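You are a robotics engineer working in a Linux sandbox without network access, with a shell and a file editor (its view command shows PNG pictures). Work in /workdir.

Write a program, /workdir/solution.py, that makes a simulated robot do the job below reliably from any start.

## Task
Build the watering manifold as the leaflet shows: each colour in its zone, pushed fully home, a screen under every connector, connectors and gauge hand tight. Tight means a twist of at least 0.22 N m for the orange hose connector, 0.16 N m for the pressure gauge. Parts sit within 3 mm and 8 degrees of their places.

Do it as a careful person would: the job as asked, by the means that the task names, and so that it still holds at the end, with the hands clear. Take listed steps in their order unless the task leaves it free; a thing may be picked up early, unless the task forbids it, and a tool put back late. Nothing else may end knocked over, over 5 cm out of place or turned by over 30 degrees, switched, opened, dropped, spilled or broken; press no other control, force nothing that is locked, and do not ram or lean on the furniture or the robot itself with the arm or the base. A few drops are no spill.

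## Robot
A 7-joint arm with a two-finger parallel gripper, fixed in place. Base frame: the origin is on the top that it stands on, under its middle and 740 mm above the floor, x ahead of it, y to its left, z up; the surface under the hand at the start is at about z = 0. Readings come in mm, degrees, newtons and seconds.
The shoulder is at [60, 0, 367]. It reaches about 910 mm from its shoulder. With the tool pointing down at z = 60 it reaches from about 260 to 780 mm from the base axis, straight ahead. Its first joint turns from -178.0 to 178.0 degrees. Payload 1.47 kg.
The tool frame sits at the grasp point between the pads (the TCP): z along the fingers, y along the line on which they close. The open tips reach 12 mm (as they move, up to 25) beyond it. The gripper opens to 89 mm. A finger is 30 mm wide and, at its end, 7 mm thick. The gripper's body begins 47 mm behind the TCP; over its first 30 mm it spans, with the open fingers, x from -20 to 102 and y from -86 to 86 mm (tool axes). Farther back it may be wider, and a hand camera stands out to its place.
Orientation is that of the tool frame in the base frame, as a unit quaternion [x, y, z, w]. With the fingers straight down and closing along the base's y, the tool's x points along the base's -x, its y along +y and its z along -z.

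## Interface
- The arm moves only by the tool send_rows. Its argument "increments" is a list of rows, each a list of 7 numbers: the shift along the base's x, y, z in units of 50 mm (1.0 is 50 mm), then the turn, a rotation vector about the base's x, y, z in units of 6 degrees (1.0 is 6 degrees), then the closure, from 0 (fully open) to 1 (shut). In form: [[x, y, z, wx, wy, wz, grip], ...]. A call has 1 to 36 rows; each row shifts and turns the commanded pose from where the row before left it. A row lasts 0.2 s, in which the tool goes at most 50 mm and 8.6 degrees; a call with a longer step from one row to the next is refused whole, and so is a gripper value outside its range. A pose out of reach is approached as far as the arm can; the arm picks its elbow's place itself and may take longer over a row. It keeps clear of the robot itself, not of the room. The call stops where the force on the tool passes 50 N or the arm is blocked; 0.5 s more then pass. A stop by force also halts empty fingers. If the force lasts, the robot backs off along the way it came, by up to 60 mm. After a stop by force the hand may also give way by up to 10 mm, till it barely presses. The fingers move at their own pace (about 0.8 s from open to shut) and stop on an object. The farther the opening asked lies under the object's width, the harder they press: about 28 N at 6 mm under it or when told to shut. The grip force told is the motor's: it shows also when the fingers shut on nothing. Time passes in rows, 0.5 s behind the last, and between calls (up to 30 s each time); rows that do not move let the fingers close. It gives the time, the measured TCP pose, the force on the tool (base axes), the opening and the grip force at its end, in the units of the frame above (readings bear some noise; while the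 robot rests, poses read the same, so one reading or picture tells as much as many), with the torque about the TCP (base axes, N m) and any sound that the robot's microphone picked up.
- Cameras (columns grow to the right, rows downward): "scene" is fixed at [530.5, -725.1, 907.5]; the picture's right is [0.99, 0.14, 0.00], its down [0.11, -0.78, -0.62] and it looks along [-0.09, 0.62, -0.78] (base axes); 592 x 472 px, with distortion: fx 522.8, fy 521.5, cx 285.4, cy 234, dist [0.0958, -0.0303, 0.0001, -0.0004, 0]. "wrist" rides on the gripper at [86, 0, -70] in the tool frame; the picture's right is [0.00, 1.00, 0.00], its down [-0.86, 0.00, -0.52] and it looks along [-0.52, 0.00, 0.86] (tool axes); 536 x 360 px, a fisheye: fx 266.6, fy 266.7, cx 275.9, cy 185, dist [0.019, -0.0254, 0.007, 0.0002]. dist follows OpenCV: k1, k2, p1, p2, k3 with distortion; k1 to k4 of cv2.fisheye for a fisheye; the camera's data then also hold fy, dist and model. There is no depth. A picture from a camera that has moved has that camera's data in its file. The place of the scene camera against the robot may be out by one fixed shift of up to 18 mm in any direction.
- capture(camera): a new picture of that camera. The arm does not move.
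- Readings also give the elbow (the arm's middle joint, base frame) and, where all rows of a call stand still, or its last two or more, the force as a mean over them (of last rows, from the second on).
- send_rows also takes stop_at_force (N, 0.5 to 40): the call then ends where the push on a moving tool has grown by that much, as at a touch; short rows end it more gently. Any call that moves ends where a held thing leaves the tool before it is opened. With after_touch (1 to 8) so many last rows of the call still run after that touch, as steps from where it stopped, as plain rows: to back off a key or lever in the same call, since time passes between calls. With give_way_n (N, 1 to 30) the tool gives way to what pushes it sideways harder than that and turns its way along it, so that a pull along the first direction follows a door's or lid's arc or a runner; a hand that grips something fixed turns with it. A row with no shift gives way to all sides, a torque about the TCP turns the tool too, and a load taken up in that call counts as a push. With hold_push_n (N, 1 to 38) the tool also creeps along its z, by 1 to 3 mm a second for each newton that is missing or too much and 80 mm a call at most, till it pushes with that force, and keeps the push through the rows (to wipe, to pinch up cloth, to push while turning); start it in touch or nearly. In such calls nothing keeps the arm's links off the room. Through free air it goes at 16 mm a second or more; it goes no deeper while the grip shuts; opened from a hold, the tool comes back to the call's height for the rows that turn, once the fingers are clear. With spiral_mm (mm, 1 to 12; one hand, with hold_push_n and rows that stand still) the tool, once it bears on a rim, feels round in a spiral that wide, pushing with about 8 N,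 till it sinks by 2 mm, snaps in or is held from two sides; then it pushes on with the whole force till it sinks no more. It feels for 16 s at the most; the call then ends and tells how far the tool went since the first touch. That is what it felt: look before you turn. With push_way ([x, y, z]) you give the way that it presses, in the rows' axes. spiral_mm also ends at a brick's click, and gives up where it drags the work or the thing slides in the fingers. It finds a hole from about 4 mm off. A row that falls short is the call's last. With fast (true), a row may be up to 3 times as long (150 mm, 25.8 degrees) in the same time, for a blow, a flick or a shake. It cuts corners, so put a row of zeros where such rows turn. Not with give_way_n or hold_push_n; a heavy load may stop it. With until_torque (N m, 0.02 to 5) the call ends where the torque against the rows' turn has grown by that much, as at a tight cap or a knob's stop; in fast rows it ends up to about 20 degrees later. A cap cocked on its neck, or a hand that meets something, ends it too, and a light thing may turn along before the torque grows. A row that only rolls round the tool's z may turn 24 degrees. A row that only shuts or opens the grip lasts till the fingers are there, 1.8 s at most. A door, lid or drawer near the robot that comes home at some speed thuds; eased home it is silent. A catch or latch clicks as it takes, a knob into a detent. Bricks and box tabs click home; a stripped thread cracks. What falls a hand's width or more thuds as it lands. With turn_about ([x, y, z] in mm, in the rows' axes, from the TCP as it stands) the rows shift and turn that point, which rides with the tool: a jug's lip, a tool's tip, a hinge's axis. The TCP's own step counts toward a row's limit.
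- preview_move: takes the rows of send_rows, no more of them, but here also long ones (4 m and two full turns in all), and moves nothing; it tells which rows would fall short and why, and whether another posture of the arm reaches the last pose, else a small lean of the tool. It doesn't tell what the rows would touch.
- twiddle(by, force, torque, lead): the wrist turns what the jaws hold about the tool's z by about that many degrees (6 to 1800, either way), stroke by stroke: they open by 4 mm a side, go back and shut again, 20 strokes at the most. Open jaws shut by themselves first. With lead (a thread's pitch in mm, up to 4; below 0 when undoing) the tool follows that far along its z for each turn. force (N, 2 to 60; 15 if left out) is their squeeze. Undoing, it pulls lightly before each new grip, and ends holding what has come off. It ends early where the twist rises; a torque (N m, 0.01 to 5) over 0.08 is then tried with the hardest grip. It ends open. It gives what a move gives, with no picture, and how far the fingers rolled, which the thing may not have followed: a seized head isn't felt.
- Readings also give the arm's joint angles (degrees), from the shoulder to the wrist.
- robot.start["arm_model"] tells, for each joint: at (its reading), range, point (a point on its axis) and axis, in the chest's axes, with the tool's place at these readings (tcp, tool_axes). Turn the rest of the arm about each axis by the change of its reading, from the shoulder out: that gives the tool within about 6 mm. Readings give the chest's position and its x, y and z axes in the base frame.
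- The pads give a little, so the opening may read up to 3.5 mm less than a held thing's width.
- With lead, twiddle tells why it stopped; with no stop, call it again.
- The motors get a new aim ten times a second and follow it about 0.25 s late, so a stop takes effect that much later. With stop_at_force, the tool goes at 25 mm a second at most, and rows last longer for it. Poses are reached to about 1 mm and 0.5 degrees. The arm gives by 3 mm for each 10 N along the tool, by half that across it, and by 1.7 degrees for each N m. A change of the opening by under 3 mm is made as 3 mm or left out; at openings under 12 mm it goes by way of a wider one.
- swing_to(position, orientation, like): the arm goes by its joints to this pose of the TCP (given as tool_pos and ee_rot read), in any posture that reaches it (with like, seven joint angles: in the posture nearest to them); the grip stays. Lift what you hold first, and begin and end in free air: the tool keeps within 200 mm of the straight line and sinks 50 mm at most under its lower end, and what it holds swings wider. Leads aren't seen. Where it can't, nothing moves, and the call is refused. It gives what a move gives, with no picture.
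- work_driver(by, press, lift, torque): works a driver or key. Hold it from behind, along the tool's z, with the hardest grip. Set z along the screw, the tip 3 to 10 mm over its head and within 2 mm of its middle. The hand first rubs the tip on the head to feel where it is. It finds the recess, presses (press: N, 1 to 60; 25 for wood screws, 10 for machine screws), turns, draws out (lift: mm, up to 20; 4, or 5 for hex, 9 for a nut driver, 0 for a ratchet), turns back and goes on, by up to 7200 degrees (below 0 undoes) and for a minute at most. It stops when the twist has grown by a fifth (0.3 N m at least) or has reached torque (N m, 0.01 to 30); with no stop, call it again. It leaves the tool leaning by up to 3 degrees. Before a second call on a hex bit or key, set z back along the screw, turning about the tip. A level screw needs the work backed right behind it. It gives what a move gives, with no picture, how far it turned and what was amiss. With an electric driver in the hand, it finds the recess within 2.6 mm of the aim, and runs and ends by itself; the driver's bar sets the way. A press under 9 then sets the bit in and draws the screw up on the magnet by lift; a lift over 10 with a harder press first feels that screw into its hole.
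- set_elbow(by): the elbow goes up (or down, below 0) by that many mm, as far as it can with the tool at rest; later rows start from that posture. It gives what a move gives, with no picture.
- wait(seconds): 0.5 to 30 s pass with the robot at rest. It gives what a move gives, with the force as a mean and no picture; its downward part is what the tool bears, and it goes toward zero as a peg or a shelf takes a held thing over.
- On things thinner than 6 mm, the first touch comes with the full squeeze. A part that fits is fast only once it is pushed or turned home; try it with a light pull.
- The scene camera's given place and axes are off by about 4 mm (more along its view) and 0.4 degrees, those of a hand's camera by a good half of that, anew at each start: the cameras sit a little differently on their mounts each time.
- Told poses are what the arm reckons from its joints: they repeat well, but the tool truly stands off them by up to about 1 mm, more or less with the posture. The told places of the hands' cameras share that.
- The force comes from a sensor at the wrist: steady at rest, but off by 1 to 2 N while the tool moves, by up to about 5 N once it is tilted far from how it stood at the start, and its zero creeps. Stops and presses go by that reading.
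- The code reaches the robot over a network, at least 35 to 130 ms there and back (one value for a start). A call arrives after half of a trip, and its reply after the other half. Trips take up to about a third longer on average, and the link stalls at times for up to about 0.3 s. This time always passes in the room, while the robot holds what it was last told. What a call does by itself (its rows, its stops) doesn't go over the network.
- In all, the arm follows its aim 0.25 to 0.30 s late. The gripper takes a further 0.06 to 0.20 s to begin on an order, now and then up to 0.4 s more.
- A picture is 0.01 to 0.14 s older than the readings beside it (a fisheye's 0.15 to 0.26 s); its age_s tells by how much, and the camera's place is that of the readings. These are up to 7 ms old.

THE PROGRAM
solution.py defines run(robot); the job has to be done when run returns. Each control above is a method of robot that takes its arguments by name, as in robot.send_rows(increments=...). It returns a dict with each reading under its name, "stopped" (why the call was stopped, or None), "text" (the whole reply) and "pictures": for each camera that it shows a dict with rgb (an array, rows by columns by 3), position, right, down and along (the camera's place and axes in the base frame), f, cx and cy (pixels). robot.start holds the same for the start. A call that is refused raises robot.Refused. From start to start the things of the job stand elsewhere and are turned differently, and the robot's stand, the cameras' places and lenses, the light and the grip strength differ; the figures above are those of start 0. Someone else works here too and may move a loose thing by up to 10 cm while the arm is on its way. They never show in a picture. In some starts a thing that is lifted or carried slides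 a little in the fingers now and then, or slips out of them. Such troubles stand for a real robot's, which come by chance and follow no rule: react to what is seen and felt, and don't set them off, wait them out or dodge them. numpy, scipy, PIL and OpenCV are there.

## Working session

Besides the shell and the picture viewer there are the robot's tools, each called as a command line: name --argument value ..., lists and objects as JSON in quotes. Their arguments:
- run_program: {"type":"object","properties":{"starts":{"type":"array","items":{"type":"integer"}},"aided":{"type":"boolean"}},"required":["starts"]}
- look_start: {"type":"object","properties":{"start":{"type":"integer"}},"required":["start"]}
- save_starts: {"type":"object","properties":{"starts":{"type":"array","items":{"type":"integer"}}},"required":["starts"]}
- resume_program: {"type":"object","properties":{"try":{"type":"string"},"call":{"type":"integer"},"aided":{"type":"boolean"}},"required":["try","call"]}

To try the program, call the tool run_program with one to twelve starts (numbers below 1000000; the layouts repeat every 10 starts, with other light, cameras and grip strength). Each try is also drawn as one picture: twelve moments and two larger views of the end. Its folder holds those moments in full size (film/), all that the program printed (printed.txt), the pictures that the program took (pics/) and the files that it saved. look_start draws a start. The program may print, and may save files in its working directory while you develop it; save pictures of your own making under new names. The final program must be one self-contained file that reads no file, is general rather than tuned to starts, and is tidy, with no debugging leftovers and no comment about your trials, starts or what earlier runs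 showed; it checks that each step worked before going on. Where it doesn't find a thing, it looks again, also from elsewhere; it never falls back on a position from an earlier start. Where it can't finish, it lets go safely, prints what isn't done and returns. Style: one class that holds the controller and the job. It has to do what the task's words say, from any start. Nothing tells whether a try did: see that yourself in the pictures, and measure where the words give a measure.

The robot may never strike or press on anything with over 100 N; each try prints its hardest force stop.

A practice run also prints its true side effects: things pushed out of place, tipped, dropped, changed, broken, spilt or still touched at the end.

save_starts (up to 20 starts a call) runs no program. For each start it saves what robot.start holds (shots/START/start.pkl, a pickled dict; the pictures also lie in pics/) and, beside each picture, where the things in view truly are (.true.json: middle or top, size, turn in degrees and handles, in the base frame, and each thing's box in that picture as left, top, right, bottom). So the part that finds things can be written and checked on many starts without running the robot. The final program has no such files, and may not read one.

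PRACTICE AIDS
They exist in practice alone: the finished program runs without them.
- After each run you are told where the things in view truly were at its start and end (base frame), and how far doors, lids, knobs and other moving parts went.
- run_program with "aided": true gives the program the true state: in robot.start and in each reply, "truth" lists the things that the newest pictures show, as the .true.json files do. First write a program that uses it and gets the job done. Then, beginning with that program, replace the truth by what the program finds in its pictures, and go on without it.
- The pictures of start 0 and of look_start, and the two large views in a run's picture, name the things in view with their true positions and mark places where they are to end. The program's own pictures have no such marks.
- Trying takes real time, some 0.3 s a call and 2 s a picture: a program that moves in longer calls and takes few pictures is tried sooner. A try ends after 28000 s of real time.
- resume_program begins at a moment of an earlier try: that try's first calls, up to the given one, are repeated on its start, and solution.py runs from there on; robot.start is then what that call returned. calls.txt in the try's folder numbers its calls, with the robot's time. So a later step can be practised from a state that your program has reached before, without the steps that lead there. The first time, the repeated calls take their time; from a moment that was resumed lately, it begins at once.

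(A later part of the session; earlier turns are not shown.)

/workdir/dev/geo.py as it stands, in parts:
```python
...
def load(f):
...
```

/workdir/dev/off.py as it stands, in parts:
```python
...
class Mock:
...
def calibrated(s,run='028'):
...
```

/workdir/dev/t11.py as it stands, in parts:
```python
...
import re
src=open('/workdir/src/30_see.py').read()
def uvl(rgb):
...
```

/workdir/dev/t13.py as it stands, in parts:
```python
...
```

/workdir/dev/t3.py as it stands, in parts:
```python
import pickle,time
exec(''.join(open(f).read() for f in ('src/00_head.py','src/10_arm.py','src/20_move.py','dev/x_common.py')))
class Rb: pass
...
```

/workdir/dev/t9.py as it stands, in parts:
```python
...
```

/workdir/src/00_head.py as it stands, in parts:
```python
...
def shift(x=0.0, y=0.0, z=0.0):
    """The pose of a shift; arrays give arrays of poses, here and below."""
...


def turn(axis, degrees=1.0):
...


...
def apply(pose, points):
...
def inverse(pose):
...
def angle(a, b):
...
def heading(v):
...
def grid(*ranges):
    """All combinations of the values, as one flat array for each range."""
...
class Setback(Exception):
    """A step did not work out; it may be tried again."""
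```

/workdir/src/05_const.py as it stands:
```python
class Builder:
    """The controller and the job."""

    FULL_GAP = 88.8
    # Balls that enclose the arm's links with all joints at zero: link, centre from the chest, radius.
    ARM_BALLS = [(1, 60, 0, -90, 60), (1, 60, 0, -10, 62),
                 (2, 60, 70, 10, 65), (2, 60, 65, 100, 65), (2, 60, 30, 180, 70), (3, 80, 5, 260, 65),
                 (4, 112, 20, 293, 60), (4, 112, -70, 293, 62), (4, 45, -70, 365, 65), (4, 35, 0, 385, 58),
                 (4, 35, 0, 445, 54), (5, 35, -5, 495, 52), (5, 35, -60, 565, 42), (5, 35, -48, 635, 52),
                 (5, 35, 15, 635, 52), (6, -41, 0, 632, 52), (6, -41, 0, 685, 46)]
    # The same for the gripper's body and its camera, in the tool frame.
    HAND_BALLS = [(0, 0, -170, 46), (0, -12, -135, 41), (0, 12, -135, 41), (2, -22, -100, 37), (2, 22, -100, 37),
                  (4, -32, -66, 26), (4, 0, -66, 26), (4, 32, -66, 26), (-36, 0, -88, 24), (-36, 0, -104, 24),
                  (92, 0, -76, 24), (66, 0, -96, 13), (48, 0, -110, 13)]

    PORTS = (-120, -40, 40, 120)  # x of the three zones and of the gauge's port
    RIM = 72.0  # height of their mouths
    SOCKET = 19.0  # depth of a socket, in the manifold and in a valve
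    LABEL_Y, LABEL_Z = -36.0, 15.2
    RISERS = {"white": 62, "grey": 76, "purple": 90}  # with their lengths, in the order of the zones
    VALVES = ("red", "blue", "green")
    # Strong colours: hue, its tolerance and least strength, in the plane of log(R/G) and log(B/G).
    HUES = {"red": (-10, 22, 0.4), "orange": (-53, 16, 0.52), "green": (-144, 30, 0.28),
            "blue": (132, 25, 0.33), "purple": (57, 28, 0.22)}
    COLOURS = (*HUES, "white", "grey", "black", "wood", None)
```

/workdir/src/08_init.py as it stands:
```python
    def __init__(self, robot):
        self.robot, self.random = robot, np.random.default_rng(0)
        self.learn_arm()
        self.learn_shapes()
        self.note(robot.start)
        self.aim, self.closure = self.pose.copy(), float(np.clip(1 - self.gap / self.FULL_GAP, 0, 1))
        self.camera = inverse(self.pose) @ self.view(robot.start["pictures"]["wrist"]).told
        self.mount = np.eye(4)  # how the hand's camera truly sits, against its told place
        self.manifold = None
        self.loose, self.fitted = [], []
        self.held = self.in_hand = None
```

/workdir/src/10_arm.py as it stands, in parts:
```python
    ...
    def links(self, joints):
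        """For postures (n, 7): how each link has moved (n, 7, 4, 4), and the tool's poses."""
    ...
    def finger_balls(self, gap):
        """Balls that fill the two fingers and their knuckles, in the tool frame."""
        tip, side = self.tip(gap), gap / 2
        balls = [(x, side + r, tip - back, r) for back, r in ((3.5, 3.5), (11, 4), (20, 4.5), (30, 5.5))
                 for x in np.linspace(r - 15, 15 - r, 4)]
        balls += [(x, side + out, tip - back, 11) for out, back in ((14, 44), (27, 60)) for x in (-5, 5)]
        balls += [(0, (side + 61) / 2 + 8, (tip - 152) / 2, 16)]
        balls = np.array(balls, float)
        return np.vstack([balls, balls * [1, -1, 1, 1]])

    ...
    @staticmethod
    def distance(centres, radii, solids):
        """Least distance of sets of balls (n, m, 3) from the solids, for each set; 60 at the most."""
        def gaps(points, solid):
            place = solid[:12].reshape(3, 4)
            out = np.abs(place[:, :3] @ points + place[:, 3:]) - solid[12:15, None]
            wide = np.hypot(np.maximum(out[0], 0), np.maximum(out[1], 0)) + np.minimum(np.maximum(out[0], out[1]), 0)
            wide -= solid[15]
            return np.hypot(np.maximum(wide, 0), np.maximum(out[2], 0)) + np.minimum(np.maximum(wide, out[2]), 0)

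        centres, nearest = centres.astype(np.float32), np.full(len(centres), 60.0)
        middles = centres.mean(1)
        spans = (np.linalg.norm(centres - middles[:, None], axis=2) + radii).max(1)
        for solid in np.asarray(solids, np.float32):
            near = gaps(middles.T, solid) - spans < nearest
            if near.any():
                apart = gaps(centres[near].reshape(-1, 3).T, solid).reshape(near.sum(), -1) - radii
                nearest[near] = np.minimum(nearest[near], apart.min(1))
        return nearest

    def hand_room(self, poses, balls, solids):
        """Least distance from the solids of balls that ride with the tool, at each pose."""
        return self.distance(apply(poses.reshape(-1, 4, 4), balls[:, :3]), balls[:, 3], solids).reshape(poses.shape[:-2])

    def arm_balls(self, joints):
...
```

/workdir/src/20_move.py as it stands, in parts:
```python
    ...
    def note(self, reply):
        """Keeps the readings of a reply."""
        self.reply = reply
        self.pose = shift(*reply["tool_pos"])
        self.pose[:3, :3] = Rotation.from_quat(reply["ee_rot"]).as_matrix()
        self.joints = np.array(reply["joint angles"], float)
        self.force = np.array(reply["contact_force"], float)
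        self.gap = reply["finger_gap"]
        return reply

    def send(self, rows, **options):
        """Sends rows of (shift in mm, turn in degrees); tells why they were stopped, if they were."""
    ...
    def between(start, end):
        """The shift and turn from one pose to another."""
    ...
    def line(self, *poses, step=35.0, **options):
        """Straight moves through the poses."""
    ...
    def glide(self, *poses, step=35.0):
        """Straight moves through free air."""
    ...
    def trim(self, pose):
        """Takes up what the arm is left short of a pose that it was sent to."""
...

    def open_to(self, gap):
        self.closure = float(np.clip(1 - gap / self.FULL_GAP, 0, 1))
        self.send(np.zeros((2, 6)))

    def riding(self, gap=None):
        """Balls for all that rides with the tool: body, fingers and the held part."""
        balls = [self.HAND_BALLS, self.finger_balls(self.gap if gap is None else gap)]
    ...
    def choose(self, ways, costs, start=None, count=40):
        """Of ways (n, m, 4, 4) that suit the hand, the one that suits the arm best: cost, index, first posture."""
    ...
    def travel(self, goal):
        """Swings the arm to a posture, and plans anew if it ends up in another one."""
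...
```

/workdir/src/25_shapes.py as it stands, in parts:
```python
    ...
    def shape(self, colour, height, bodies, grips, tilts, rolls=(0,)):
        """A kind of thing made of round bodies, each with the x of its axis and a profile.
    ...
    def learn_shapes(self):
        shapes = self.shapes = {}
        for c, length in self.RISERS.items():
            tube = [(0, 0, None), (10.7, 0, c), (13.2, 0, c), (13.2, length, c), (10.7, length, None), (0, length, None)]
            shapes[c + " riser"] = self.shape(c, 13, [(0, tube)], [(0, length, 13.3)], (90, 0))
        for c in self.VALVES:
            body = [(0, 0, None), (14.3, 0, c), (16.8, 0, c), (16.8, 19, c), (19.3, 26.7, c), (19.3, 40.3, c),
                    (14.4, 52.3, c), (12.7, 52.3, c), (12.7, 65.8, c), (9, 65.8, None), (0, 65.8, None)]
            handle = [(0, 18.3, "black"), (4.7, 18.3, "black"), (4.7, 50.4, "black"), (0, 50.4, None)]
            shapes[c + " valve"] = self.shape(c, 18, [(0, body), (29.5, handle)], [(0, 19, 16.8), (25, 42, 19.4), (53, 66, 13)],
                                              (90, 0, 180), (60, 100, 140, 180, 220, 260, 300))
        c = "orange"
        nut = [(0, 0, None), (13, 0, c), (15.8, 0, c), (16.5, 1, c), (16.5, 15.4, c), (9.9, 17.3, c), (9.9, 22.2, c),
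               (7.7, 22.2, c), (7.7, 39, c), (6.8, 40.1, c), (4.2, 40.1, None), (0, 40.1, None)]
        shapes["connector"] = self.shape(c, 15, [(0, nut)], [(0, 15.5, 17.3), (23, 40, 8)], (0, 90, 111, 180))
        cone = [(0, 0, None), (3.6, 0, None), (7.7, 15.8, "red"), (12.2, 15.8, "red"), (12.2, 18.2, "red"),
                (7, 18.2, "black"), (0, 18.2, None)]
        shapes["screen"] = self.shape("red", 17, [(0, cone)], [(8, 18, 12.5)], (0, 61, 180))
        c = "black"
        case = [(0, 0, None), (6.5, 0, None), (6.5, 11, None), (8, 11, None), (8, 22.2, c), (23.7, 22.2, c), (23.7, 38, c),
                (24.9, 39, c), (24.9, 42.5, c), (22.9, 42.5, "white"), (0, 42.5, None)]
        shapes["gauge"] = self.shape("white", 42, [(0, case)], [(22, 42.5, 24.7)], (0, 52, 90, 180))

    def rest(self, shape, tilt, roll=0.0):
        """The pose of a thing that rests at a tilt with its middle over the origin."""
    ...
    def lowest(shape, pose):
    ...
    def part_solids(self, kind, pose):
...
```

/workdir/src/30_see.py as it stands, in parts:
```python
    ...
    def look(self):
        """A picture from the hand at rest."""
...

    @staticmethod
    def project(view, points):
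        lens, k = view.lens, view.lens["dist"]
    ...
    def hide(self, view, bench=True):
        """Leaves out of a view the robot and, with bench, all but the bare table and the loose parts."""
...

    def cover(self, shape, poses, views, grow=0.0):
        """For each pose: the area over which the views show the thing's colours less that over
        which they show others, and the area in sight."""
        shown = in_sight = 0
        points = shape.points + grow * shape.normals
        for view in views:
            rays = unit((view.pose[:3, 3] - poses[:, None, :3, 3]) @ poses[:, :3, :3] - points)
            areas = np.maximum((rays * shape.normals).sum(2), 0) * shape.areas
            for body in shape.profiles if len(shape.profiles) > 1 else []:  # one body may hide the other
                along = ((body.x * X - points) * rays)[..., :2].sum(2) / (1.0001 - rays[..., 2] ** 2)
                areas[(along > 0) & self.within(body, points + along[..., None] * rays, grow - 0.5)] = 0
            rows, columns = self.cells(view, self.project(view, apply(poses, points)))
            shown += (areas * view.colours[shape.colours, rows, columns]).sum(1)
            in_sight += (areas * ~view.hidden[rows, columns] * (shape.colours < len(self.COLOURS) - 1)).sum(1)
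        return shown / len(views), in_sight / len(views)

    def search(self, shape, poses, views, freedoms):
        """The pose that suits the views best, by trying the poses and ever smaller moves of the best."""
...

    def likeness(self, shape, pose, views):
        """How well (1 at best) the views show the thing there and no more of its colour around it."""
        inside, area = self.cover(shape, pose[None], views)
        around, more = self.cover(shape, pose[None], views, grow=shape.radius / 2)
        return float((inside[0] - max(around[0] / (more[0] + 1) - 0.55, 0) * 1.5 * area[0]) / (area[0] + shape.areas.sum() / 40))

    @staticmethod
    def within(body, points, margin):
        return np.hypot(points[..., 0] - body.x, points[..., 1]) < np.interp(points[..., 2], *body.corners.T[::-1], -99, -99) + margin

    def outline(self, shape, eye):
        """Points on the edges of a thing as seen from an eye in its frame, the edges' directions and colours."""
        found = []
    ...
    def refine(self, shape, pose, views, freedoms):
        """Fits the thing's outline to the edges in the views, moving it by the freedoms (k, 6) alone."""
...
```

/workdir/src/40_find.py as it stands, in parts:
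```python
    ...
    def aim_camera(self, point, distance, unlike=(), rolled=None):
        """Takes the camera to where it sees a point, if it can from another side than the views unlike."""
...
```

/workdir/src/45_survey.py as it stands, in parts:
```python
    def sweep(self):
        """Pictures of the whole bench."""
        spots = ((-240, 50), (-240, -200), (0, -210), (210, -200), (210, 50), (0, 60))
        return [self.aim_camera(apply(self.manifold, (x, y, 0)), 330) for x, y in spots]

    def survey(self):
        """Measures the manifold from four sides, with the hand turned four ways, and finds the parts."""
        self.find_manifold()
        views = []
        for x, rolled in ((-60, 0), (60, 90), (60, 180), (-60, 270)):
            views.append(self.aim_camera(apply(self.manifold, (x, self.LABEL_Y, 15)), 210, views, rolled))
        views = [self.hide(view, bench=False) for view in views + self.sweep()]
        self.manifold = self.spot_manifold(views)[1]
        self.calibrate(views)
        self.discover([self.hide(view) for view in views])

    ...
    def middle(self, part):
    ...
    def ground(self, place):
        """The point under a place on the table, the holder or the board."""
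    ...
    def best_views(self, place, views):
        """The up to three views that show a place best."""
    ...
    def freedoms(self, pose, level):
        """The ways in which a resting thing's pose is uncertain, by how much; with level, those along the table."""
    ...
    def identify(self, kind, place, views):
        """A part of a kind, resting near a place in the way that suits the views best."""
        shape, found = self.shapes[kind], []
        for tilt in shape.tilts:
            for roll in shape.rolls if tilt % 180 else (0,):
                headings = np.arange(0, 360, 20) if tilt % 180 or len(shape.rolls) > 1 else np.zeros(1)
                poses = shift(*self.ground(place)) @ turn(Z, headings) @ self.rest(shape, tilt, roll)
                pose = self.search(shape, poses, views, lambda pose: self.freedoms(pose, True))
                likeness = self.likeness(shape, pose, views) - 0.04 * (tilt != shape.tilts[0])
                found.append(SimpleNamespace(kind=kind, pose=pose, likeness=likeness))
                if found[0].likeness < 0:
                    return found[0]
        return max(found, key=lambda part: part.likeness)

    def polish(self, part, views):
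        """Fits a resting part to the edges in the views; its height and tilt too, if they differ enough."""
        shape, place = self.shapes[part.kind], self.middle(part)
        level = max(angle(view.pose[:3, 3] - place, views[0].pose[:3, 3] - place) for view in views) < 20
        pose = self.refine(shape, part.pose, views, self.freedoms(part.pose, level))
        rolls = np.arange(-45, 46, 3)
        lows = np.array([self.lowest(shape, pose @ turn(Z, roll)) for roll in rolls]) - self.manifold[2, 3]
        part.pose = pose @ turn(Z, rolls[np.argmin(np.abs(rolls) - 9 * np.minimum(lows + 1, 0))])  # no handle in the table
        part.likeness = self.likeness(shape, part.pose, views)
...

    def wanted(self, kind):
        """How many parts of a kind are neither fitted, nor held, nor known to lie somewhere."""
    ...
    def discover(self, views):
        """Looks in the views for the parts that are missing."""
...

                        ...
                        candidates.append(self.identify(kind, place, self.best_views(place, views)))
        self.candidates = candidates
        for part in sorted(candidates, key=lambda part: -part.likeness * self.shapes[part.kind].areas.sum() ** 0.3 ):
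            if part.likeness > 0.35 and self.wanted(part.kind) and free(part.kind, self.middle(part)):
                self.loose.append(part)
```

```bash
cd /workdir/dev; export OMP_NUM_THREADS=1 OPENBLAS_NUM_THREADS=1; (python3 t13.py 0 4 > /tmp/a.txt 2>&1 &  python3 t13.py 5 7 > /tmp/b.txt 2>&1; wait); paste /tmp/a.txt /tmp/b.txt
```

```text
0	5
   scren | 0.73 d1.4 | 0.85 d1.4	   scren | 0.72 d0.7 | 0.50 d0.3
   scren | 0.73 d1.7 | 0.65 d1.5	   scren | 0.66 d0.5 | 0.60 d10.7 TILT 59/0 YAW -118
   scren | -0.34 d7.7 TILT 0/60 | -0.26 d1.2 TILT 0/60	   scren | 0.71 d0.5 | 0.71 d10.9 TILT 59/0 YAW 33
   whier | 0.86 d1.4 | 0.90 d1.4	   whier | 0.79 d1.0 | 0.89 d0.6
   redve | 0.79 d1.2 r60 | 0.84 d1.1 r57	   redve | 0.84 d1.2 r95 | 0.84 d1.1 r93
   conor | 0.88 d1.3 | 0.87 d1.3	   conor | 0.88 d0.8 | 0.88 d0.9
   greer | 0.84 d1.2 | 0.84 d0.9	   greer | 0.85 d0.2 | 0.86 d0.3
   bluve | 0.70 d1.7 r61 | 0.75 d1.3 r57	   bluve | 0.72 d0.4 r57 | 0.74 d0.4 r57
   conor | 0.81 d0.9 | 0.88 d0.9	   conor | 0.88 d0.8 | 0.84 d0.8
   purer | 0.82 d1.5 | 0.85 d1.5	   purer | 0.83 d0.6 | 0.85 d0.3
   greve | 0.78 d1.8 r87 | 0.77 d1.5 r82	   greve | 0.80 d1.1 r59 | 0.82 d1.0 r57
   conor | 0.87 d0.7 | 0.87 d0.7	   conor | 0.88 d0.6 | 0.85 d0.4
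   gauge | 0.74 d1.6 | 0.78 d1.4	   gauge | 0.71 d1.2 | 0.65 d0.8
4	7
   scren | 0.67 d1.5 | 0.30 d2.1 TILT 180/0 YAW -43	   scren | 0.65 d0.7 | 0.67 d0.6
   scren | 0.67 d0.7 | 0.59 d12.0 TILT 60/0 YAW -8	   scren | 0.75 d0.9 | 0.30 d3.2 TILT 180/0 YAW 38
   scren | 0.70 d1.2 | 0.30 d2.6 TILT 180/0 YAW -103	   scren | 0.68 d0.4 | 0.50 d0.3
   whier | 0.83 d0.4 | 0.90 d1.0	   whier | 0.83 d1.2 | 0.90 d0.4
   redve | 0.78 d1.4 r58 | 0.79 d1.5 r57	   redve | 0.86 d13.3 r113 | 0.87 d1.1 r82
   conor | 0.87 d0.8 | 0.88 d1.2	   conor | 0.88 d1.1 | 0.88 d0.3
   greer | 0.82 d0.9 | 0.79 d1.5	   greer | 0.79 d0.5 | 0.84 d0.4
   bluve | 0.70 d1.6 r57 | 0.69 d1.4 r57	   bluve | 0.68 d0.5 r60 | 0.69 d9.1 r142
   conor | 0.89 d0.8 | 0.88 d1.2	   conor | 0.88 d0.7 | 0.88 d0.5
   purer | 0.83 d0.6 | 0.85 d1.0	   purer | 0.78 d1.7 | 0.85 d0.8
   greve | 0.78 d1.5 r57 | 0.78 d1.4 r57	   greve | 0.78 d0.8 r60 | 0.81 d0.6 r57
   conor | 0.88 d0.8 | 0.87 d1.2	   conor | 0.82 d0.4 | 0.83 d0.4
   gauge | 0.74 d1.7 | 0.71 d1.9	   gauge | 0.72 d1.1 | 0.72 d0.9
```

```bash
cd /workdir && python3 - <<'EOF'
p='src/30_see.py'; s=open(p).read()
a=s.index("    def likeness("); b=s.index("    @staticmethod\n    def within")
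s=s[:a]+'''    def likeness(self, shape, pose, views):
        """How well (1 at best) the views show the thing there, and no more of its colour around it."""
        shown, area = self.cover(shape, pose[None], views)
        spill = []
        for view in views:
            inner, outer = (cv2.fillConvexPoly(np.zeros(view.hidden.shape, np.uint8), cv2.convexHull(
                self.project(view, apply(pose, shape.points + grow * shape.normals)).round().astype(np.int32)), 1)
                for grow in (2.5, 10))
            spill += [0, *view.colours[shape.colour][(outer > inner) & ~view.hidden].clip(0)]
        return float(shown[0] / (area[0] + shape.areas.sum() / 60) - 1.5 * np.mean(spill))

'''+s[b:]
s=s.replace("def cover(self, shape, poses, views, grow=0.0):","def cover(self, shape, poses, views):").replace("points = shape.points + grow * shape.normals\n        for view in views:\n            rays","points = shape.points\n        for view in views:\n            rays").replace("grow - 0.5)] = 0","-0.5)] = 0")
open(p,'w').write(s)
p='src/45_survey.py'; s=open(p).read()
a=s.index("        shape, found = self.shapes[kind], []"); b=s.index("    def polish")
s=s[:a]+'''        shape, found, odds = self.shapes[kind], [], []
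        for tilt in shape.tilts:
            for roll in shape.rolls if tilt % 180 else (0,):
                headings = np.arange(0, 360, 20) if tilt % 180 or len(shape.rolls) > 1 else np.zeros(1)
                poses = shift(*self.ground(place)) @ turn(Z, headings) @ self.rest(shape, tilt, roll)
                found.append(self.search(shape, poses, views, lambda pose: self.freedoms(pose, True)))
                odds.append(1.0 if tilt == shape.tilts[0] else 0.9)
        pose = found[np.argmax(self.cover(shape, np.array(found), views)[0] * odds)]
        return SimpleNamespace(kind=kind, pose=pose, likeness=self.likeness(shape, pose, views))

'''+s[b:]
open(p,'w').write(s)
EOF
cd dev; export OMP_NUM_THREADS=1 OPENBLAS_NUM_THREADS=1; (python3 t13.py 0 4 > /tmp/a.txt 2>&1 &  python3 t13.py 5 7 > /tmp/b.txt 2>&1; wait); paste /tmp/a.txt /tmp/b.txt | grep -v -e conor.*conor -e 'er |.*er |';  (python3 t9.py 0 1 2 3 4 > /tmp/a.txt 2>&1 &  python3 t9.py 5 6 7 8 9 > /tmp/b.txt 2>&1; wait); cat /tmp/a.txt /tmp/b.txt | sed -E 's/[a-z]+ 0\.[6-9][0-9] d[0-3], //g'
```

```text
0	5
   scren | 0.71 d1.4 | 0.71 d1.4	   scren | 0.74 d0.7 | 0.65 d0.3
   scren | 0.75 d1.7 | 0.89 d1.5	   scren | 0.67 d0.5 | 0.79 d0.3
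   scren | 0.47 d2.1 YAW 14 | 0.44 d1.1 YAW 14	   scren | 0.68 d0.5 | 0.75 d0.5
   redve | 0.82 d1.2 r60 | 0.86 d1.0 r57	   redve | 0.87 d1.3 r95 | 0.87 d1.2 r93
   bluve | 0.73 d1.7 r61 | 0.76 d1.3 r57	   bluve | 0.74 d0.4 r57 | 0.74 d0.2 r58
   greve | 0.80 d1.6 r94 | 0.79 d1.7 r82	   greve | 0.82 d1.2 r60 | 0.85 d1.0 r57
   gauge | 0.76 d1.7 | 0.80 d1.4	   gauge | 0.74 d1.3 | 0.68 d0.8
4	7
   scren | 0.79 d1.4 | 0.75 d1.0	   scren | 0.66 d0.8 | 0.65 d0.6
   scren | 0.68 d0.7 | 0.69 d1.2	   scren | 0.77 d0.9 | 0.77 d1.9
   scren | 0.69 d1.2 | 0.76 d1.2	   scren | 0.73 d0.4 | 0.74 d0.3
   redve | 0.81 d1.4 r58 | 0.80 d1.4 r60	   redve | 0.88 d0.9 r87 | 0.90 d1.1 r82
   bluve | 0.72 d1.5 r57 | 0.71 d1.5 r57	   bluve | 0.70 d0.5 r60 | 0.72 d0.2 r60
   greve | 0.78 d1.3 r60 | 0.81 d1.4 r57	   greve | 0.81 d0.8 r60 | 0.84 d0.6 r57
   gauge | 0.77 d1.7 | 0.73 d1.9	   gauge | 0.76 d1.0 | 0.73 d0.8
0 n 13 10s scren 0.58 d1 YAW 8, scren 0.57 d2 
     rejected [('white riser', -0.05, [153.0, -52.0]), ('gauge', -0.15, [-174.0, 68.0]), ('screen', -0.24, [112.0, -223.0]), ('red valve', -0.43, [-171.0, -231.0])]
1 n 13 9s scren 0.57 d1, scren 0.54 d1, scren 0.48 d1 
     rejected [('gauge', 0.16, [-67.0, 83.0]), ('white riser', -0.05, [162.0, -244.0]), ('grey riser', -0.31, [-50.0, 77.0]), ('red valve', -0.39, [-283.0, -76.0])]
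2 n 13 10s scren 0.55 d2 
     rejected [('white riser', 0.03, [152.0, -212.0]), ('grey riser', -0.03, [110.0, 132.0]), ('red valve', -0.24, [100.0, -51.0]), ('red valve', -0.24, [52.0, 112.0])]
3 n 13 9s scren 0.67 d1 
     rejected [('white riser', 0.07, [118.0, 77.0]), ('screen', -0.18, [254.0, 124.0]), ('red valve', -0.25, [90.0, -63.0]), ('gauge', -0.33, [-150.0, -234.0])]
4 n 13 10s scren 0.56 d1, scren 0.51 d1 
     rejected [('white riser', 0.09, [229.0, -24.0]), ('blue valve', 0.01, [-438.0, -131.0]), ('screen', -0.12, [206.0, -240.0]), ('gauge', -0.25, [-134.0, -190.0])]
5 n 13 10s scren 0.55 d1, scren 0.47 d2 
     rejected [('white riser', -0.03, [-135.0, -304.0]), ('white riser', -0.1, [174.0, -287.0]), ('gauge', -0.25, [-248.0, 2.0]), ('screen', -0.31, [-7.0, 71.0])]
6 n 13 9s scren 0.59 d3, scren 0.57 d1, scren 0.57 d3 
     rejected [('white riser', -0.02, [177.0, 0.0]), ('white riser', -0.14, [56.0, 75.0]), ('red valve', -0.31, [220.0, -227.0]), ('white riser', -0.36, [-247.0, -117.0])]
7 n 13 10s scren 0.44 d0 
     rejected [('gauge', -0.05, [-218.0, -293.0]), ('white riser', -0.11, [99.0, -89.0]), ('screen', -0.21, [-47.0, 85.0]), ('red valve', -0.3, [24.0, -110.0])]
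8 n 13 10s greer 0.81 d0 YAW 10, scren 0.59 d1, scren 0.57 d1, scren 0.50 d0 
     rejected [('white riser', -0.16, [-150.0, -82.0]), ('gauge', -0.27, [-243.0, 36.0]), ('red valve', -0.33, [79.0, 78.0]), ('white riser', -0.42, [-53.0, 79.0])]
9 n 13 10s bluve 0.76 d0 YAW 179, scren 0.61 d1 
     rejected [('grey riser', -0.15, [37.0, 130.0]), ('gauge', -0.17, [-71.0, -238.0]), ('white riser', -0.23, [-193.0, -164.0]), ('white riser', -0.3, [-338.0, 173.0])]
```

```bash
cd /workdir && python3 - <<'EOF'
p='src/10_arm.py'; s=open(p).read()
s=s.replace('''        balls += [(x, side + out, tip - back, 11) for''','''        balls += [(x, side + out, tip - 1, 1) for x in (-14, 14) for out in (1, 6)]
        balls += [(x, side + out, tip - back, 11) for''')
open(p,'w').write(s)
p='src/25_shapes.py'; s=open(p).read()
s=s.replace('[(8, 18, 12.5)], (0, 61, 180))','[(13, 18, 12.4), (2, 11, 6.5)], (0, 61, 180))')
open(p,'w').write(s)
p='src/20_move.py'; s=open(p).read()
s=s.replace('''        self.gap = reply["finger_gap"]
        return reply
''','''        self.twist = reply["torque"][2]
        self.gap = reply["finger_gap"]
        self.heard += str(reply.get("heard", ""))
        if self.held is not None and (self.gap < 4 or "left the tool" in str(reply["stopped"])):
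            kind, self.held, self.aim = self.held.kind, None, self.pose.copy()
            raise Setback(f"the {kind} slipped out of the fingers")
        return reply
''')
s=s.replace('''    def open_to(self, gap):
        self.closure = float(np.clip(1 - gap / self.FULL_GAP, 0, 1))
        self.send(np.zeros((2, 6)))
''','''    def open_to(self, gap):
        closure = float(np.clip(1 - gap / self.FULL_GAP, 0, 1))
        if closure != self.closure:
            self.closure = closure
            self.send(np.zeros((3, 6)))
''')
open(p,'w').write(s)
p='src/08_init.py'; s=open(p).read()
s=s.replace('''        self.note(robot.start)
''','''        self.loose, self.fitted = [], []
        self.held = self.in_hand = None
        self.heard = ""
        self.note(robot.start)
''').replace('''        self.manifold = None
        self.loose, self.fitted = [], []
        self.held = self.in_hand = None
''','''        self.manifold = None
''')
open(p,'w').write(s)
p='src/45_survey.py'; s=open(p).read()
s=s.replace("        self.candidates = candidates\n","").replace("key=lambda part: -part.likeness * self.shapes[part.kind].areas.sum() ** 0.3 )","key=lambda part: -part.likeness)").replace("part.likeness > 0.35 and","part.likeness > 0.3 and")
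s+='''    def gone(self, part, view):
        """Whether a view shows a part's place well, but not the part."""
        shape = self.shapes[part.kind]
        shown, area = self.cover(shape, part.pose[None], [view])
        near = np.linalg.norm(view.pose[:3, 3] - self.middle(part)) < 300
        return near and area[0] > shape.areas[shape.colours == shape.colour].sum() / 9 and shown[0] < 0.25 * area[0]

    def forget(self, part):
        self.loose = [other for other in self.loose if other is not part]
        self.fitted = [other for other in self.fitted if other is not part]

    def update(self, view):
        """Follows the loose parts that have been moved; one that is not seen again keeps its old place."""
        gone = [part for part in self.loose if self.gone(part, view)]
        for part in gone:
            self.forget(part)
        if gone:
            self.discover([view])
        for part in gone:
            if self.wanted(part.kind):
                self.loose.append(part)
        return view

    def hunt(self, kind, near):
        """Looks for a missing part: about where it was last, then all over the bench, each time from new sides."""
        spots = [(*apply(inverse(self.manifold), near)[:2], 300)] * 2
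        spots += [(x, y, 320) for x, y in self.BENCH]
        spots += [(x, y, 230) for x in (-300, -150, 0, 150, 260) for y in (90, -90, -280)]
        views = []
        for x, y, distance in spots:
            try:
                views.append(self.hide(self.aim_camera(apply(self.manifold, (x, y, 0)), distance, views[-1:])))
            except Setback:
                continue
            self.discover(views[-1:])
            if any(part.kind == kind for part in self.loose):
                return
        raise Setback(f"the {kind} is nowhere to be seen")

    def examine(self, kind):
        """Measures a loose part of a kind from two sides."""
        place = self.pose[:3, 3]
        for _ in range(6):
            if not any(part.kind == kind for part in self.loose):
                self.hunt(kind, place)
            part = min((part for part in self.loose if part.kind == kind),
                       key=lambda part: abs(apply(inverse(self.manifold), self.middle(part))[1] - 30) + 200 * part.tries)
            place, views = self.middle(part), []
            for distance in (200, 180):
                views.append(self.hide(self.aim_camera(place, distance, views)))
                if self.gone(part, views[-1]):
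                    break
            else:
                found = self.polish(self.identify(kind, place, views), views)
                if found.likeness > 0.3 and not any(self.gone(found, view) for view in views):
                    part.pose = found.pose
                    self.update(views[-1])
                    return part
            self.forget(part)
            self.discover(views[-1:])
        raise Setback(f"the {kind} cannot be made out")

'''
s=s.replace("return SimpleNamespace(kind=kind, pose=pose, likeness=self.likeness(shape, pose, views))","return SimpleNamespace(kind=kind, pose=pose, likeness=self.likeness(shape, pose, views), tries=0)")
s=s.replace('''    def sweep(self):
        """Pictures of the whole bench."""
        spots = ((-240, 50), (-240, -200), (0, -210), (210, -200), (210, 50), (0, 60))
        return [self.aim_camera(apply(self.manifold, (x, y, 0)), 330) for x, y in spots]

''','').replace('''        views = [self.hide(view, bench=False) for view in views + self.sweep()]
''','''        views += [self.aim_camera(apply(self.manifold, (x, y, 0)), 330) for x, y in self.BENCH]
        views = [self.hide(view, bench=False) for view in views]
''')
open(p,'w').write(s)
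p='src/05_const.py'; s=open(p).read()
s=s.replace("    RISERS = {","    BENCH = ((-240, 50), (-240, -200), (0, -210), (210, -200), (210, 50), (0, 60))  # spots to look at\n    RISERS = {")
open(p,'w').write(s)
EOF
cat > src/50_hold.py <<'EOF'
    # ---------------------------------------------------------------- taking and setting down

    def holds(self, kind, to_fit):
        """Poses of the tool on a part, all closing along the part's y; the widths gripped, and costs."""
        shape, poses, widths, costs = self.shapes[kind], [], [], []
        limit = 180 if not to_fit else 0 if kind in self.THREADS else 45 if kind == "screen" else 90
        for low, high, radius in shape.grips[:1] if limit < 90 else shape.grips:
            s, depth, lean = grid(np.arange(low - 4, high + 5, 4), (0, 2, 4, 7, 10, 13, 17, 22), np.arange(-limit, limit + 1, 15))
            tip = self.tip(2 * radius)
            tools = shift(z=s) @ turn(Y, 180 - lean) @ shift(z=depth - tip)
            axis = apply(inverse(tools), np.arange(low + 0.5, high)[:, None] * Z)
            on_pad = (np.abs(axis[..., 0]) < 13.5) & (np.abs(axis[..., 2] - tip + 16.5) < 14)
            contact = on_pad.sum(1)
            aside = np.abs((axis[..., 0] * on_pad).sum(1)) / np.maximum(contact, 1)
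            good = contact >= min(8, 0.7 * (high - low))
            poses.append(tools[good])
            widths.append(np.full(good.sum(), 2 * radius))
            costs.append((np.maximum(0, 20 - contact) / 3 + aside / 8)[good])
        return np.vstack(poses), np.concatenate(widths), np.concatenate(costs)

    def way_costs(self, ways, passing, gap, solids):
        """What it costs to take the hand along ways (n, m, 4, 4) that end in or begin with a hold: the less
        room and the more lean, the more. The fingers are open to the gap; they shut at the passing pose."""
        width, opening = gap
        lean = angle(ways[:, passing, :3, 2], -Z)
        costs = np.where(lean < 100, (lean / 45) ** 2 + 2 * np.maximum(0, -ways[:, passing, 2, 0]), np.inf)
        least = np.full(len(ways), 60.0)
        body = np.array(self.HAND_BALLS, float) + [0, 0, 0, 4]
        checks = [(passing, self.finger_balls(width))]
        checks += [(k, np.vstack([body, self.finger_balls(opening)])) for k in range(ways.shape[1])]
        for k, balls in checks:
            open_ = np.isfinite(costs) & (least > 0.8)
            if open_.any():
                least[open_] = np.minimum(least[open_], self.hand_room(ways[open_, k], balls, solids))
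        return np.where(least > 0.8, costs + np.maximum(0, 5 - least) ** 2 / 6, np.inf)

    @staticmethod
    def way_to_take(tools):
        return np.stack([tools @ shift(z=-z) for z in (60, 30, 12, 0)] + [shift(z=z) @ tools for z in (20, 45)], 1)

    @staticmethod
    def way_to_put(tools):
        return np.stack([shift(z=z) @ tools for z in (45, 20, 0)] + [tools @ shift(z=-z) for z in (20, 45)], 1)

    def plan_grasp(self, part, seats, seat_costs, to_fit):
        """The best grasp from which a part can go to one of the seats: the way of the tool, the posture
        at its start, the part's pose in the hand, the width gripped and the opening. None if there is none."""
        shape, solids = self.shapes[part.kind], self.solids(without=part)
        holds, widths, costs = self.holds(part.kind, to_fit)
        poses = [part.pose] + [part.pose @ shift(z=shape.length) @ turn(Y, 180)] * ("riser" in part.kind)
        turns = np.array([pose @ turn(Z, heading(pose[2]) * (abs(pose[2, 2]) < 0.95) + np.arange(0, 360, 10)) for pose in poses])
        turns = turns.reshape(-1, 4, 4)
        own = self.part_solids(part.kind, part.pose)
        options = []
        for width in np.unique(widths):
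            index = np.flatnonzero(widths == width)
            ways = self.way_to_put((seats @ holds[index, None]).reshape(-1, 4, 4))
            costs[index] += (self.way_costs(ways, 2, (width, width + 10), solids).reshape(len(index), -1) + seat_costs).min(1)
            index, about = grid(index[np.isfinite(costs[index])], np.arange(len(turns)))
            tools = turns[about] @ holds[index]
            keep = np.flatnonzero(angle(tools[:, :3, 2], -Z) < 70)
            if len(keep):
                keep = keep[self.hand_room(tools[keep], self.riding(width + 1), own) > -0.3]
            for spare, extra in ((16, 0), (10, 0.7), (6, 2)) if len(keep) else ():
                ways = self.way_to_take(tools[keep])
                total = costs[index[keep]] + extra + self.way_costs(ways, 3, (width, width + spare), solids)
                total[self.hand_room(ways[:, 1:3], self.riding(width + spare), own).min(1) < 1.5] = np.inf
                options += [(c, k, a, width + spare) for c, k, a in zip(total, index[keep], about[keep]) if np.isfinite(c)]
        best_of = {}
        for option in sorted(options):
            best_of.setdefault((option[2], round(heading(holds[option[1], ::2, 2]))), option)
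        if not best_of:
            return None
        total, index, about, openings = (np.array(column) for column in zip(*best_of.values()))
        ways = self.way_to_take(turns[about] @ holds[index])
        for _ in range(6):
            best = self.choose(ways, total)
            if best is None:
                return None
            _, k, posture = best
            onward = self.way_to_put(seats @ holds[index[k]])
            width = widths[index[k]]
            if self.choose(onward, self.way_costs(onward, 2, (width, width + 10), solids) + seat_costs, posture):
                pose = poses[about[k] // 36]
                return ways[k], posture, inverse(ways[k, 3]) @ pose, width, openings[k]
            total[angle(holds[index, :3, 2], holds[index[k], :3, 2]) < 1] = np.inf
        return None

    def grasp(self, part, plan):
        """Comes over a part, makes sure of its place, takes it and lifts it."""
        way, posture, in_hand, width, opening = plan
        shape = self.shapes[part.kind]
        part.tries += 1
        self.open_to(opening)
        self.travel(posture)
        self.trim(way[0])
        view = self.hide(self.look())
        if self.gone(part, view):
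            self.forget(part)
            self.discover([view])
            raise Setback(f"the {part.kind} has been moved")
        self.update(view)
        change = self.refine(shape, part.pose, [view], self.freedoms(part.pose, True)[:2] / 6) @ inverse(part.pose)
        way = change @ way
        if self.hand_room(way[:4], self.riding(opening), self.solids(without=part)).min() < -1 or np.abs(change[:2, 3]).max() > 3:
            raise Setback(f"things have changed around the {part.kind}")
        self.retreat = way[0]
        if self.line(way[1], step=10, stop_at_force=4) or self.line(way[3] @ shift(z=-2), step=3, stop_at_force=4):
            raise Setback(f"the fingers met something on their way to the {part.kind}")
        self.line(way[3], step=1, stop_at_force=4)
        self.open_to(0)
        if not (width - 4.5 < self.gap < width + 3 or part.kind == "screen" and 5 < self.gap < width):
            self.open_to(opening)
            raise Setback(f"the fingers did not shut on the {part.kind} as they should")
        self.forget(part)
        self.held, self.in_hand, self.width = part, inverse(self.pose) @ way[3] @ in_hand, width
        self.in_hand = shift(y=-apply(self.in_hand, shape.middle)[1]) @ self.in_hand
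        self.retreat = None
        self.glide(way[4], way[5], step=12)

    def see_held(self):
        """Measures how the part lies in the fingers, in which it may have slid."""
        shape, view = self.shapes[self.held.kind], self.hide(self.look(), bench=False)
        pose = self.pose @ self.in_hand
        ways = np.zeros((4, 6))
        ways[:2, :3] = self.pose[:3, ::2].T[:2]
        ways[2:, 3:] = self.pose[:3, 1], pose[:3, 2]
        slid = self.search(shape, pose[None], [view], lambda _: 5 * ways)
        (before, after), area = self.cover(shape, np.array([pose, slid]), [view])
        if after > before + 0.12 * area[0]:
            pose = self.refine(shape, slid, [view], 3 * ways)
        self.in_hand = inverse(self.pose) @ self.refine(shape, pose, [view], ways * [[0.7], [0.7], [0.5], [2]])

    def carry(self, seats, seat_costs, turning=0):
        """Brings the held part over the best of the seats, from which the tool can turn it by so many
        degrees. Returns the tool's pose with the part seated."""
        for _ in range(3):
            ways = self.way_to_put(seats @ inverse(self.in_hand))
            costs = self.way_costs(ways, 2, (self.width, self.width + 10), self.solids()) + seat_costs
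            spins = seats[:, None] @ turn(Z, -np.arange(0, turning + 1, 20)) @ inverse(self.in_hand)
            best = self.choose(np.concatenate([ways[:, :2], spins] + [ways[:, 3:]] * (not turning), 1), costs)
            if best is None:
                break
            self.travel(best[2])
            self.see_held()
            tool = seats[best[1]] @ inverse(self.in_hand)
            if np.abs(self.between(ways[best[1], 2], tool)).max() < 3:
                return tool
        raise Setback(f"the {self.held.kind} cannot be brought to its place as it is held")

    def let_go(self):
        """Opens the fingers and draws them back; the part is taken to stay where it is."""
        part, self.held = self.held, None
        part.pose = self.pose @ self.in_hand
        self.retreat = self.pose @ shift(z=-45)
        self.open_to(self.width + 10)
        self.back_off()
        return part

    def back_off(self):
        if self.retreat is not None:
            retreat, self.retreat = self.retreat, None
            self.glide(retreat, step=15)

    def resting_places(self, kind):
        """Poses in which a part can be set down on a free spot of the table, and their costs."""
        x, y = grid(np.arange(-280, 231, 30), np.arange(-360, -150, 30))
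        spots = apply(self.manifold, np.stack([x, y, 0 * x], 1))
        room = self.distance(spots[:, None] + [0, 0, 25], -25, self.solids()[1:])
        spot = spots[np.argmax(room - np.abs(np.linalg.norm(spots, axis=1) - 480) / 8)]
        shape, seats, costs = self.shapes[kind], [], []
        for tilt in shape.tilts:
            rolls = (0,) if tilt % 180 == 0 else (60, 300) if "valve" in kind else range(0, 360, 30)
            seats += [shift(*spot) @ turn(Z, np.arange(0, 360, 45)) @ self.rest(shape, tilt, roll) for roll in rolls]
            costs += [0 if tilt == shape.tilts[0] else 8 + tilt / 10] * 8 * len(rolls)
        return np.vstack(seats), np.array(costs)

    def set_down(self):
        """Sets the held part down on a free spot of the table."""
        tool = self.carry(*self.resting_places(self.held.kind))
        self.glide(shift(z=12) @ tool)
        self.line(shift(z=-5) @ tool, step=1, stop_at_force=2)
        self.loose.append(self.let_go())

    def fetch(self, kind, seats):
        """Takes a part so that it can be fitted. One that lies too awkwardly is first set down better."""
        for _ in range(4):
            part = self.examine(kind)
            plan = self.plan_grasp(part, seats, np.zeros(len(seats)), to_fit=True)
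            if plan:
                return self.grasp(part, plan)
            plan = self.plan_grasp(part, *self.resting_places(kind), to_fit=False)
            if not plan:
                part.tries += 1
                break
            self.grasp(part, plan)
            self.set_down()
        raise Setback(f"there is no way to take the {kind}")

EOF
python3 - <<'EOF'
p='/workdir/src/05_const.py'; s=open(p).read()
s=s.replace("    VALVES = (","    THREADS = {\"gauge\": 0.16, \"connector\": 0.22}  # parts that are screwed on, with the twist that counts as tight\n    VALVES = (")
open(p,'w').write(s)
p='/workdir/src/08_init.py'; s=open(p).read()
s=s.replace("self.held = self.in_hand = None\n","self.held = self.in_hand = self.width = None  # the part in the fingers, its pose in the tool frame, its width\n        self.retreat = None  # where the hand draws back to, while it is among things\n")
open(p,'w').write(s)
EOF
cd dev && cat > t14.py <<'EOF'
from off import *
def steps(b):
    out=[('gauge',3,61.5)]; Ls=list(b.RISERS.values())
    out+=[(c+' riser',i,53) for i,c in enumerate(b.RISERS)]
    out+=[(c+' valve',i,34+Ls[i]) for i,c in enumerate(b.VALVES)]
    out+=[('screen',i,34+Ls[i]+50) for i in range(3)]+[('connector',i,34+Ls[i]+55.5) for i in range(3)]
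    return out
for s in map(int,sys.argv[1:]):
    R,b,views=calibrated(s); views=[b.hide(v) for v in views[1:]]
    b.loose=pickle.load(open(f'../v/loose{s}.pkl','rb')); b.joints=views[-1].joints; out=[]
    for p in b.loose: b.polish(p,b.best_views(b.middle(p),views)); p.pose[2,3]+=b.ground(b.middle(p))[2]-b.lowest(b.shapes[p.kind],p.pose) if 'valve' not in p.kind else 0
    for kind,i,z in steps(b):
        part=min((p for p in b.loose if p.kind==kind),key=lambda p:abs(apply(inverse(b.manifold),b.middle(p))[1]-30))
        home=b.manifold@shift(b.PORTS[i],0,z); seats=home@shift(z=8*(kind=='screen'))@turn(Z,np.arange(0,360,15)); t0=time.time()
        plan=b.plan_grasp(part,seats,np.zeros(24),True); tag=''
        if not plan: plan=b.plan_grasp(part,*b.resting_places(kind),False); tag='STAGE '
        if plan:
            way,q,ih,w,op=plan; h=inverse(ih); room=b.hand_room(way[:4],b.riding(op),b.solids(part)).min()
            out.append('%s%s l%d b%d s%d w%d+%d r%.1f %.0fs'%(tag,kind[:3]+kind[-2:],angle(way[3,:3,2],-Z),angle(h[:3,2],-Z),apply(h,(0,0,b.tip(w)))[2],w,op-w,room,time.time()-t0))
        else: out.append('NONE %s %s'%(kind,apply(inverse(b.manifold),b.middle(part)).round()))
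        b.forget(part); part.pose=home@turn(Z,-90); b.fitted.append(part)
    print(s,' | '.join(out),flush=True)
EOF
sed -i 's/rest=sorted((p for p in b.candidates.*/rest=[]/' t9.py
export OMP_NUM_THREADS=1 OPENBLAS_NUM_THREADS=1; time (python3 t14.py 0 1 2 3 4 > /tmp/a.txt 2>&1 &  python3 t14.py 5 6 7 8 9 > /tmp/b.txt 2>&1; wait); cat /tmp/a.txt /tmp/b.txt
```

```text
0 gauge l0 b0 s19 w49+16 r7.5 2s | whier l16 b75 s46 w26+16 r2.9 6s | greer l0 b89 s60 w26+6 r2.9 9s | purer l10 b89 s40 w26+16 r3.8 14s | redve l30 b59 s0 w33+16 r7.8 10s | bluve l19 b75 s2 w33+16 r7.9 10s | greve l17 b75 s-1 w33+16 r7.2 11s | NONE screen [ 43. -84.  10.] | scren l15 b14 s11 w24+15 r1.5 1s | scren l14 b14 s11 w24+15 r8.8 2s | conor l0 b0 s3 w34+16 r5.8 1s | STAGE conor l14 b14 s22 w16+16 r10.5 10s | NONE connector [263. 195.  14.]
1 gauge l1 b0 s16 w49+16 r19.3 2s | whier l16 b75 s46 w26+10 r3.8 7s | greer l10 b89 s63 w26+16 r5.8 11s | purer l10 b89 s40 w26+16 r5.8 17s | redve l17 b75 s35 w38+16 r5.0 10s | bluve l1 b89 s33 w38+16 r13.2 9s | greve l30 b59 s0 w33+16 r6.6 12s | scren l0 b0 s11 w24+15 r11.9 2s | scren l2 b0 s11 w24+15 r11.2 2s | scren l13 b14 s11 w24+15 r9.0 2s | conor l0 b0 s4 w34+16 r5.8 1s | conor l0 b0 s4 w34+16 r5.6 1s | conor l0 b0 s3 w34+16 r5.8 1s
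2 gauge l0 b0 s17 w49+16 r19.8 3s | whier l10 b89 s40 w26+16 r6.0 8s | greer l14 b75 s46 w26+16 r6.9 14s | purer l20 b89 s76 w26+16 r2.1 18s | redve l32 b59 s1 w33+16 r5.2 13s | bluve l15 b75 s27 w38+16 r9.6 13s | greve l29 b59 s0 w33+16 r7.5 14s | scren l0 b0 s11 w24+15 r4.8 1s | scren l30 b30 s11 w24+15 r2.6 1s | scren l0 b0 s10 w24+15 r11.7 2s | STAGE conor l0 b0 s20 w16+16 r6.4 6s | conor l0 b0 s4 w34+16 r5.8 1s | conor l0 b0 s3 w34+16 r5.7 1s
3 gauge l0 b0 s18 w49+16 r7.7 2s | whier l13 b75 s46 w26+16 r5.6 6s | greer l20 b89 s40 w26+16 r1.8 8s | purer l14 b75 s46 w26+16 r7.1 13s | redve l32 b60 s0 w33+16 r3.5 10s | bluve l10 b89 s33 w38+16 r11.6 9s | greve l17 b74 s2 w33+16 r6.9 13s | NONE screen [185.  58.  14.] | scren l30 b30 s11 w24+15 r3.8 1s | scren l0 b0 s10 w24+15 r12.1 2s | STAGE conor l14 b14 s22 w16+16 r19.4 12s | conor l0 b0 s4 w34+16 r5.8 1s | conor l0 b0 s3 w34+16 r5.8 1s
4 STAGE gauge l13 b14 s20 w49+16 r6.5 16s | whier l14 b75 s46 w26+16 r5.0 7s | greer l0 b89 s39 w26+16 r5.5 10s | purer l15 b75 s46 w26+16 r7.1 14s | redve l17 b74 s31 w38+16 r5.7 12s | bluve l14 b75 s31 w38+16 r10.8 11s | greve l20 b89 s3 w33+16 r6.1 12s | scren l0 b0 s11 w24+15 r11.8 2s | scren l0 b0 s11 w24+15 r7.8 1s | scren l1 b0 s11 w24+15 r11.7 2s | conor l0 b0 s4 w34+10 r3.8 1s | conor l0 b0 s4 w34+16 r5.8 1s | conor l0 b0 s4 w34+16 r5.8 1s
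5 gauge l0 b0 s17 w49+16 r19.9 2s | whier l10 b89 s40 w26+16 r5.7 8s | greer l14 b75 s58 w26+16 r5.1 12s | purer l14 b75 s74 w26+16 r4.5 17s | redve l15 b75 s2 w33+16 r5.0 11s | bluve l15 b75 s20 w38+16 r7.0 10s | greve l20 b89 s3 w33+16 r5.8 12s | scren l13 b14 s11 w24+15 r9.2 1s | scren l14 b14 s11 w24+15 r8.9 2s | scren l1 b0 s11 w24+15 r11.7 1s | conor l0 b0 s4 w34+16 r5.8 1s | conor l0 b0 s3 w34+16 r5.8 1s | conor l1 b0 s3 w34+16 r5.9 1s
6 gauge l1 b0 s18 w49+16 r8.1 2s | whier l0 b89 s39 w26+16 r10.5 7s | greer l10 b89 s40 w26+16 r5.9 9s | purer l0 b89 s39 w26+16 r10.6 11s | redve l24 b75 s67 w26+10 r1.2 12s | bluve l20 b89 s3 w33+16 r5.8 12s | greve l10 b90 s37 w38+16 r5.2 11s | scren l14 b14 s11 w24+15 r5.2 1s | scren l0 b0 s11 w24+15 r11.7 1s | scren l0 b0 s10 w24+15 r11.8 2s | conor l0 b0 s3 w34+16 r5.2 1s | conor l0 b0 s4 w34+16 r5.8 1s | conor l0 b0 s4 w34+16 r5.7 1s
7 gauge l0 b0 s16 w49+16 r7.4 2s | whier l15 b75 s46 w26+16 r6.9 9s | greer l0 b89 s43 w26+16 r10.6 14s | purer l0 b89 s44 w26+16 r10.5 18s | redve l18 b75 s2 w33+16 r4.1 13s | bluve l20 b90 s37 w38+16 r5.8 13s | greve l10 b89 s32 w38+16 r5.4 13s | scren l45 b45 s11 w24+15 r1.8 1s | scren l0 b0 s10 w24+15 r8.6 1s | scren l1 b0 s11 w24+15 r11.7 2s | STAGE conor l14 b14 s30 w16+16 r1.5 5s | conor l0 b0 s4 w34+16 r5.6 1s | conor l0 b0 s3 w34+16 r5.7 1s
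8 gauge l1 b0 s17 w49+16 r6.6 2s | whier l14 b75 s38 w26+16 r6.8 7s | greer l20 b89 s44 w26+16 r1.6 10s | purer l10 b89 s44 w26+16 r5.7 14s | redve l10 b89 s33 w38+16 r6.7 11s | bluve l10 b90 s36 w38+16 r11.3 10s | greve l10 b89 s40 w38+16 r6.4 12s | scren l15 b14 s11 w24+15 r1.8 1s | scren l15 b14 s11 w24+15 r8.4 1s | scren l1 b0 s11 w24+15 r11.6 2s | STAGE conor l30 b30 s23 w16+16 r8.1 10s | conor l0 b0 s3 w34+16 r5.7 1s | conor l0 b0 s3 w34+16 r5.7 1s
9 gauge l1 b0 s17 w49+16 r19.1 3s | whier l0 b89 s39 w26+16 r10.5 8s | greer l17 b75 s58 w26+16 r3.0 10s | NONE purple riser [-127.  -67.   14.] | redve l30 b89 s3 w33+16 r2.0 13s | bluve l20 b89 s69 w26+16 r5.3 10s | greve l10 b89 s33 w38+16 r11.6 12s | scren l0 b0 s11 w24+15 r4.4 1s | scren l14 b14 s11 w24+15 r8.8 2s | scren l0 b0 s11 w24+15 r11.7 2s | conor l0 b0 s3 w34+16 r5.7 1s | conor l0 b0 s3 w34+16 r5.8 1s | conor l0 b0 s4 w34+16 r5.8 1s
real	7m14.285s
user	13m23.955s
sys	0m15.898s
```

```bash
cd /workdir && python3 - <<'EOF'
p='src/10_arm.py'; s=open(p).read()
s=s.replace('''    def distance(centres, radii, solids):
        """Least distance of sets of balls (n, m, 3) from the solids, for each set; 60 at the most."""''','''    def distance(centres, radii, solids, most=60.0):
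        """Least distance, up to a most, of sets of balls (n, m, 3) from the solids, for each set."""''')
s=s.replace("np.full(len(centres), 60.0)","np.full(len(centres), most)")
s=s.replace('''    def hand_room(self, poses, balls, solids):
        """Least distance from the solids of balls that ride with the tool, at each pose."""
        return self.distance(apply(poses.reshape(-1, 4, 4), balls[:, :3]), balls[:, 3], solids).reshape(poses.shape[:-2])
''','''    def hand_room(self, poses, balls, solids, most=60.0):
        """Least distance from the solids of balls that ride with the tool, at each pose."""
        groups = np.sign(balls[:, 1]) * (balls[:, 3] < 12) * (1 + (balls[:, 3] > 6))
        rooms = [self.distance(apply(poses.reshape(-1, 4, 4), balls[groups == k, :3]), balls[groups == k, 3], solids, most)
                 for k in np.unique(groups)]
        return np.min(rooms, 0).reshape(poses.shape[:-2])
''')
open(p,'w').write(s)
EOF
cd dev && cat > t15.py <<'EOF'
from off import *
b=Builder(Mock(0)); print(b.joint_points,b.joint_axes,b.tool_at_zero,b.low,b.high)
q=np.random.uniform(b.low+2,b.high-2,(200000,7)); q[:,0]=0; q[:,3]=np.random.uniform(0,40,len(q)); T=b.links(q)[1]
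for L in (150,200,225,250,275):
    W=T[:,:3,3]-L*T[:,:3,2]-b.joint_points[1]; d=np.linalg.norm(W,axis=1); a=angle(W,T[:,:3,2])
    print(L,[int(d[(a>k)&(a<k+15)].max()) for k in range(0,120,15)])
EOF
python3 t15.py
```

```text
[[  60.2     0.1   367.3 ]
 [  60.2     0.1   367.3 ]
 [  60.19    0.06  660.36]
 [ 112.66    0.12  660.38]
 [  35.16    0.08 1002.96]
 [  35.16    0.08 1002.96]
 [ -40.83    0.15 1099.91]] [[ 0.  0.  1.]
 [ 0.  1.  0.]
 [-0.  0.  1.]
 [ 0.  1. -0.]
 [-0. -0.  1.]
 [ 0.  1.  0.]
 [-0.  0.  1.]] [[  -1.     -0.     -0.    -40.82]
 [   0.     -1.      0.      0.15]
 [  -0.      0.      1.   1249.71]
 [   0.      0.      0.      1.  ]] [-175. -116. -175.   -3. -175.  -95. -175.] [175. 118. 175. 181. 175. 178. 175.]
150 [760, 770, 771, 770, 761, 743, 717, 687]
200 [710, 726, 735, 738, 738, 733, 723, 706]
225 [685, 703, 716, 725, 728, 727, 724, 715]
250 [660, 680, 697, 711, 721, 724, 725, 722]
275 [636, 657, 678, 697, 713, 724, 729, 730]
```

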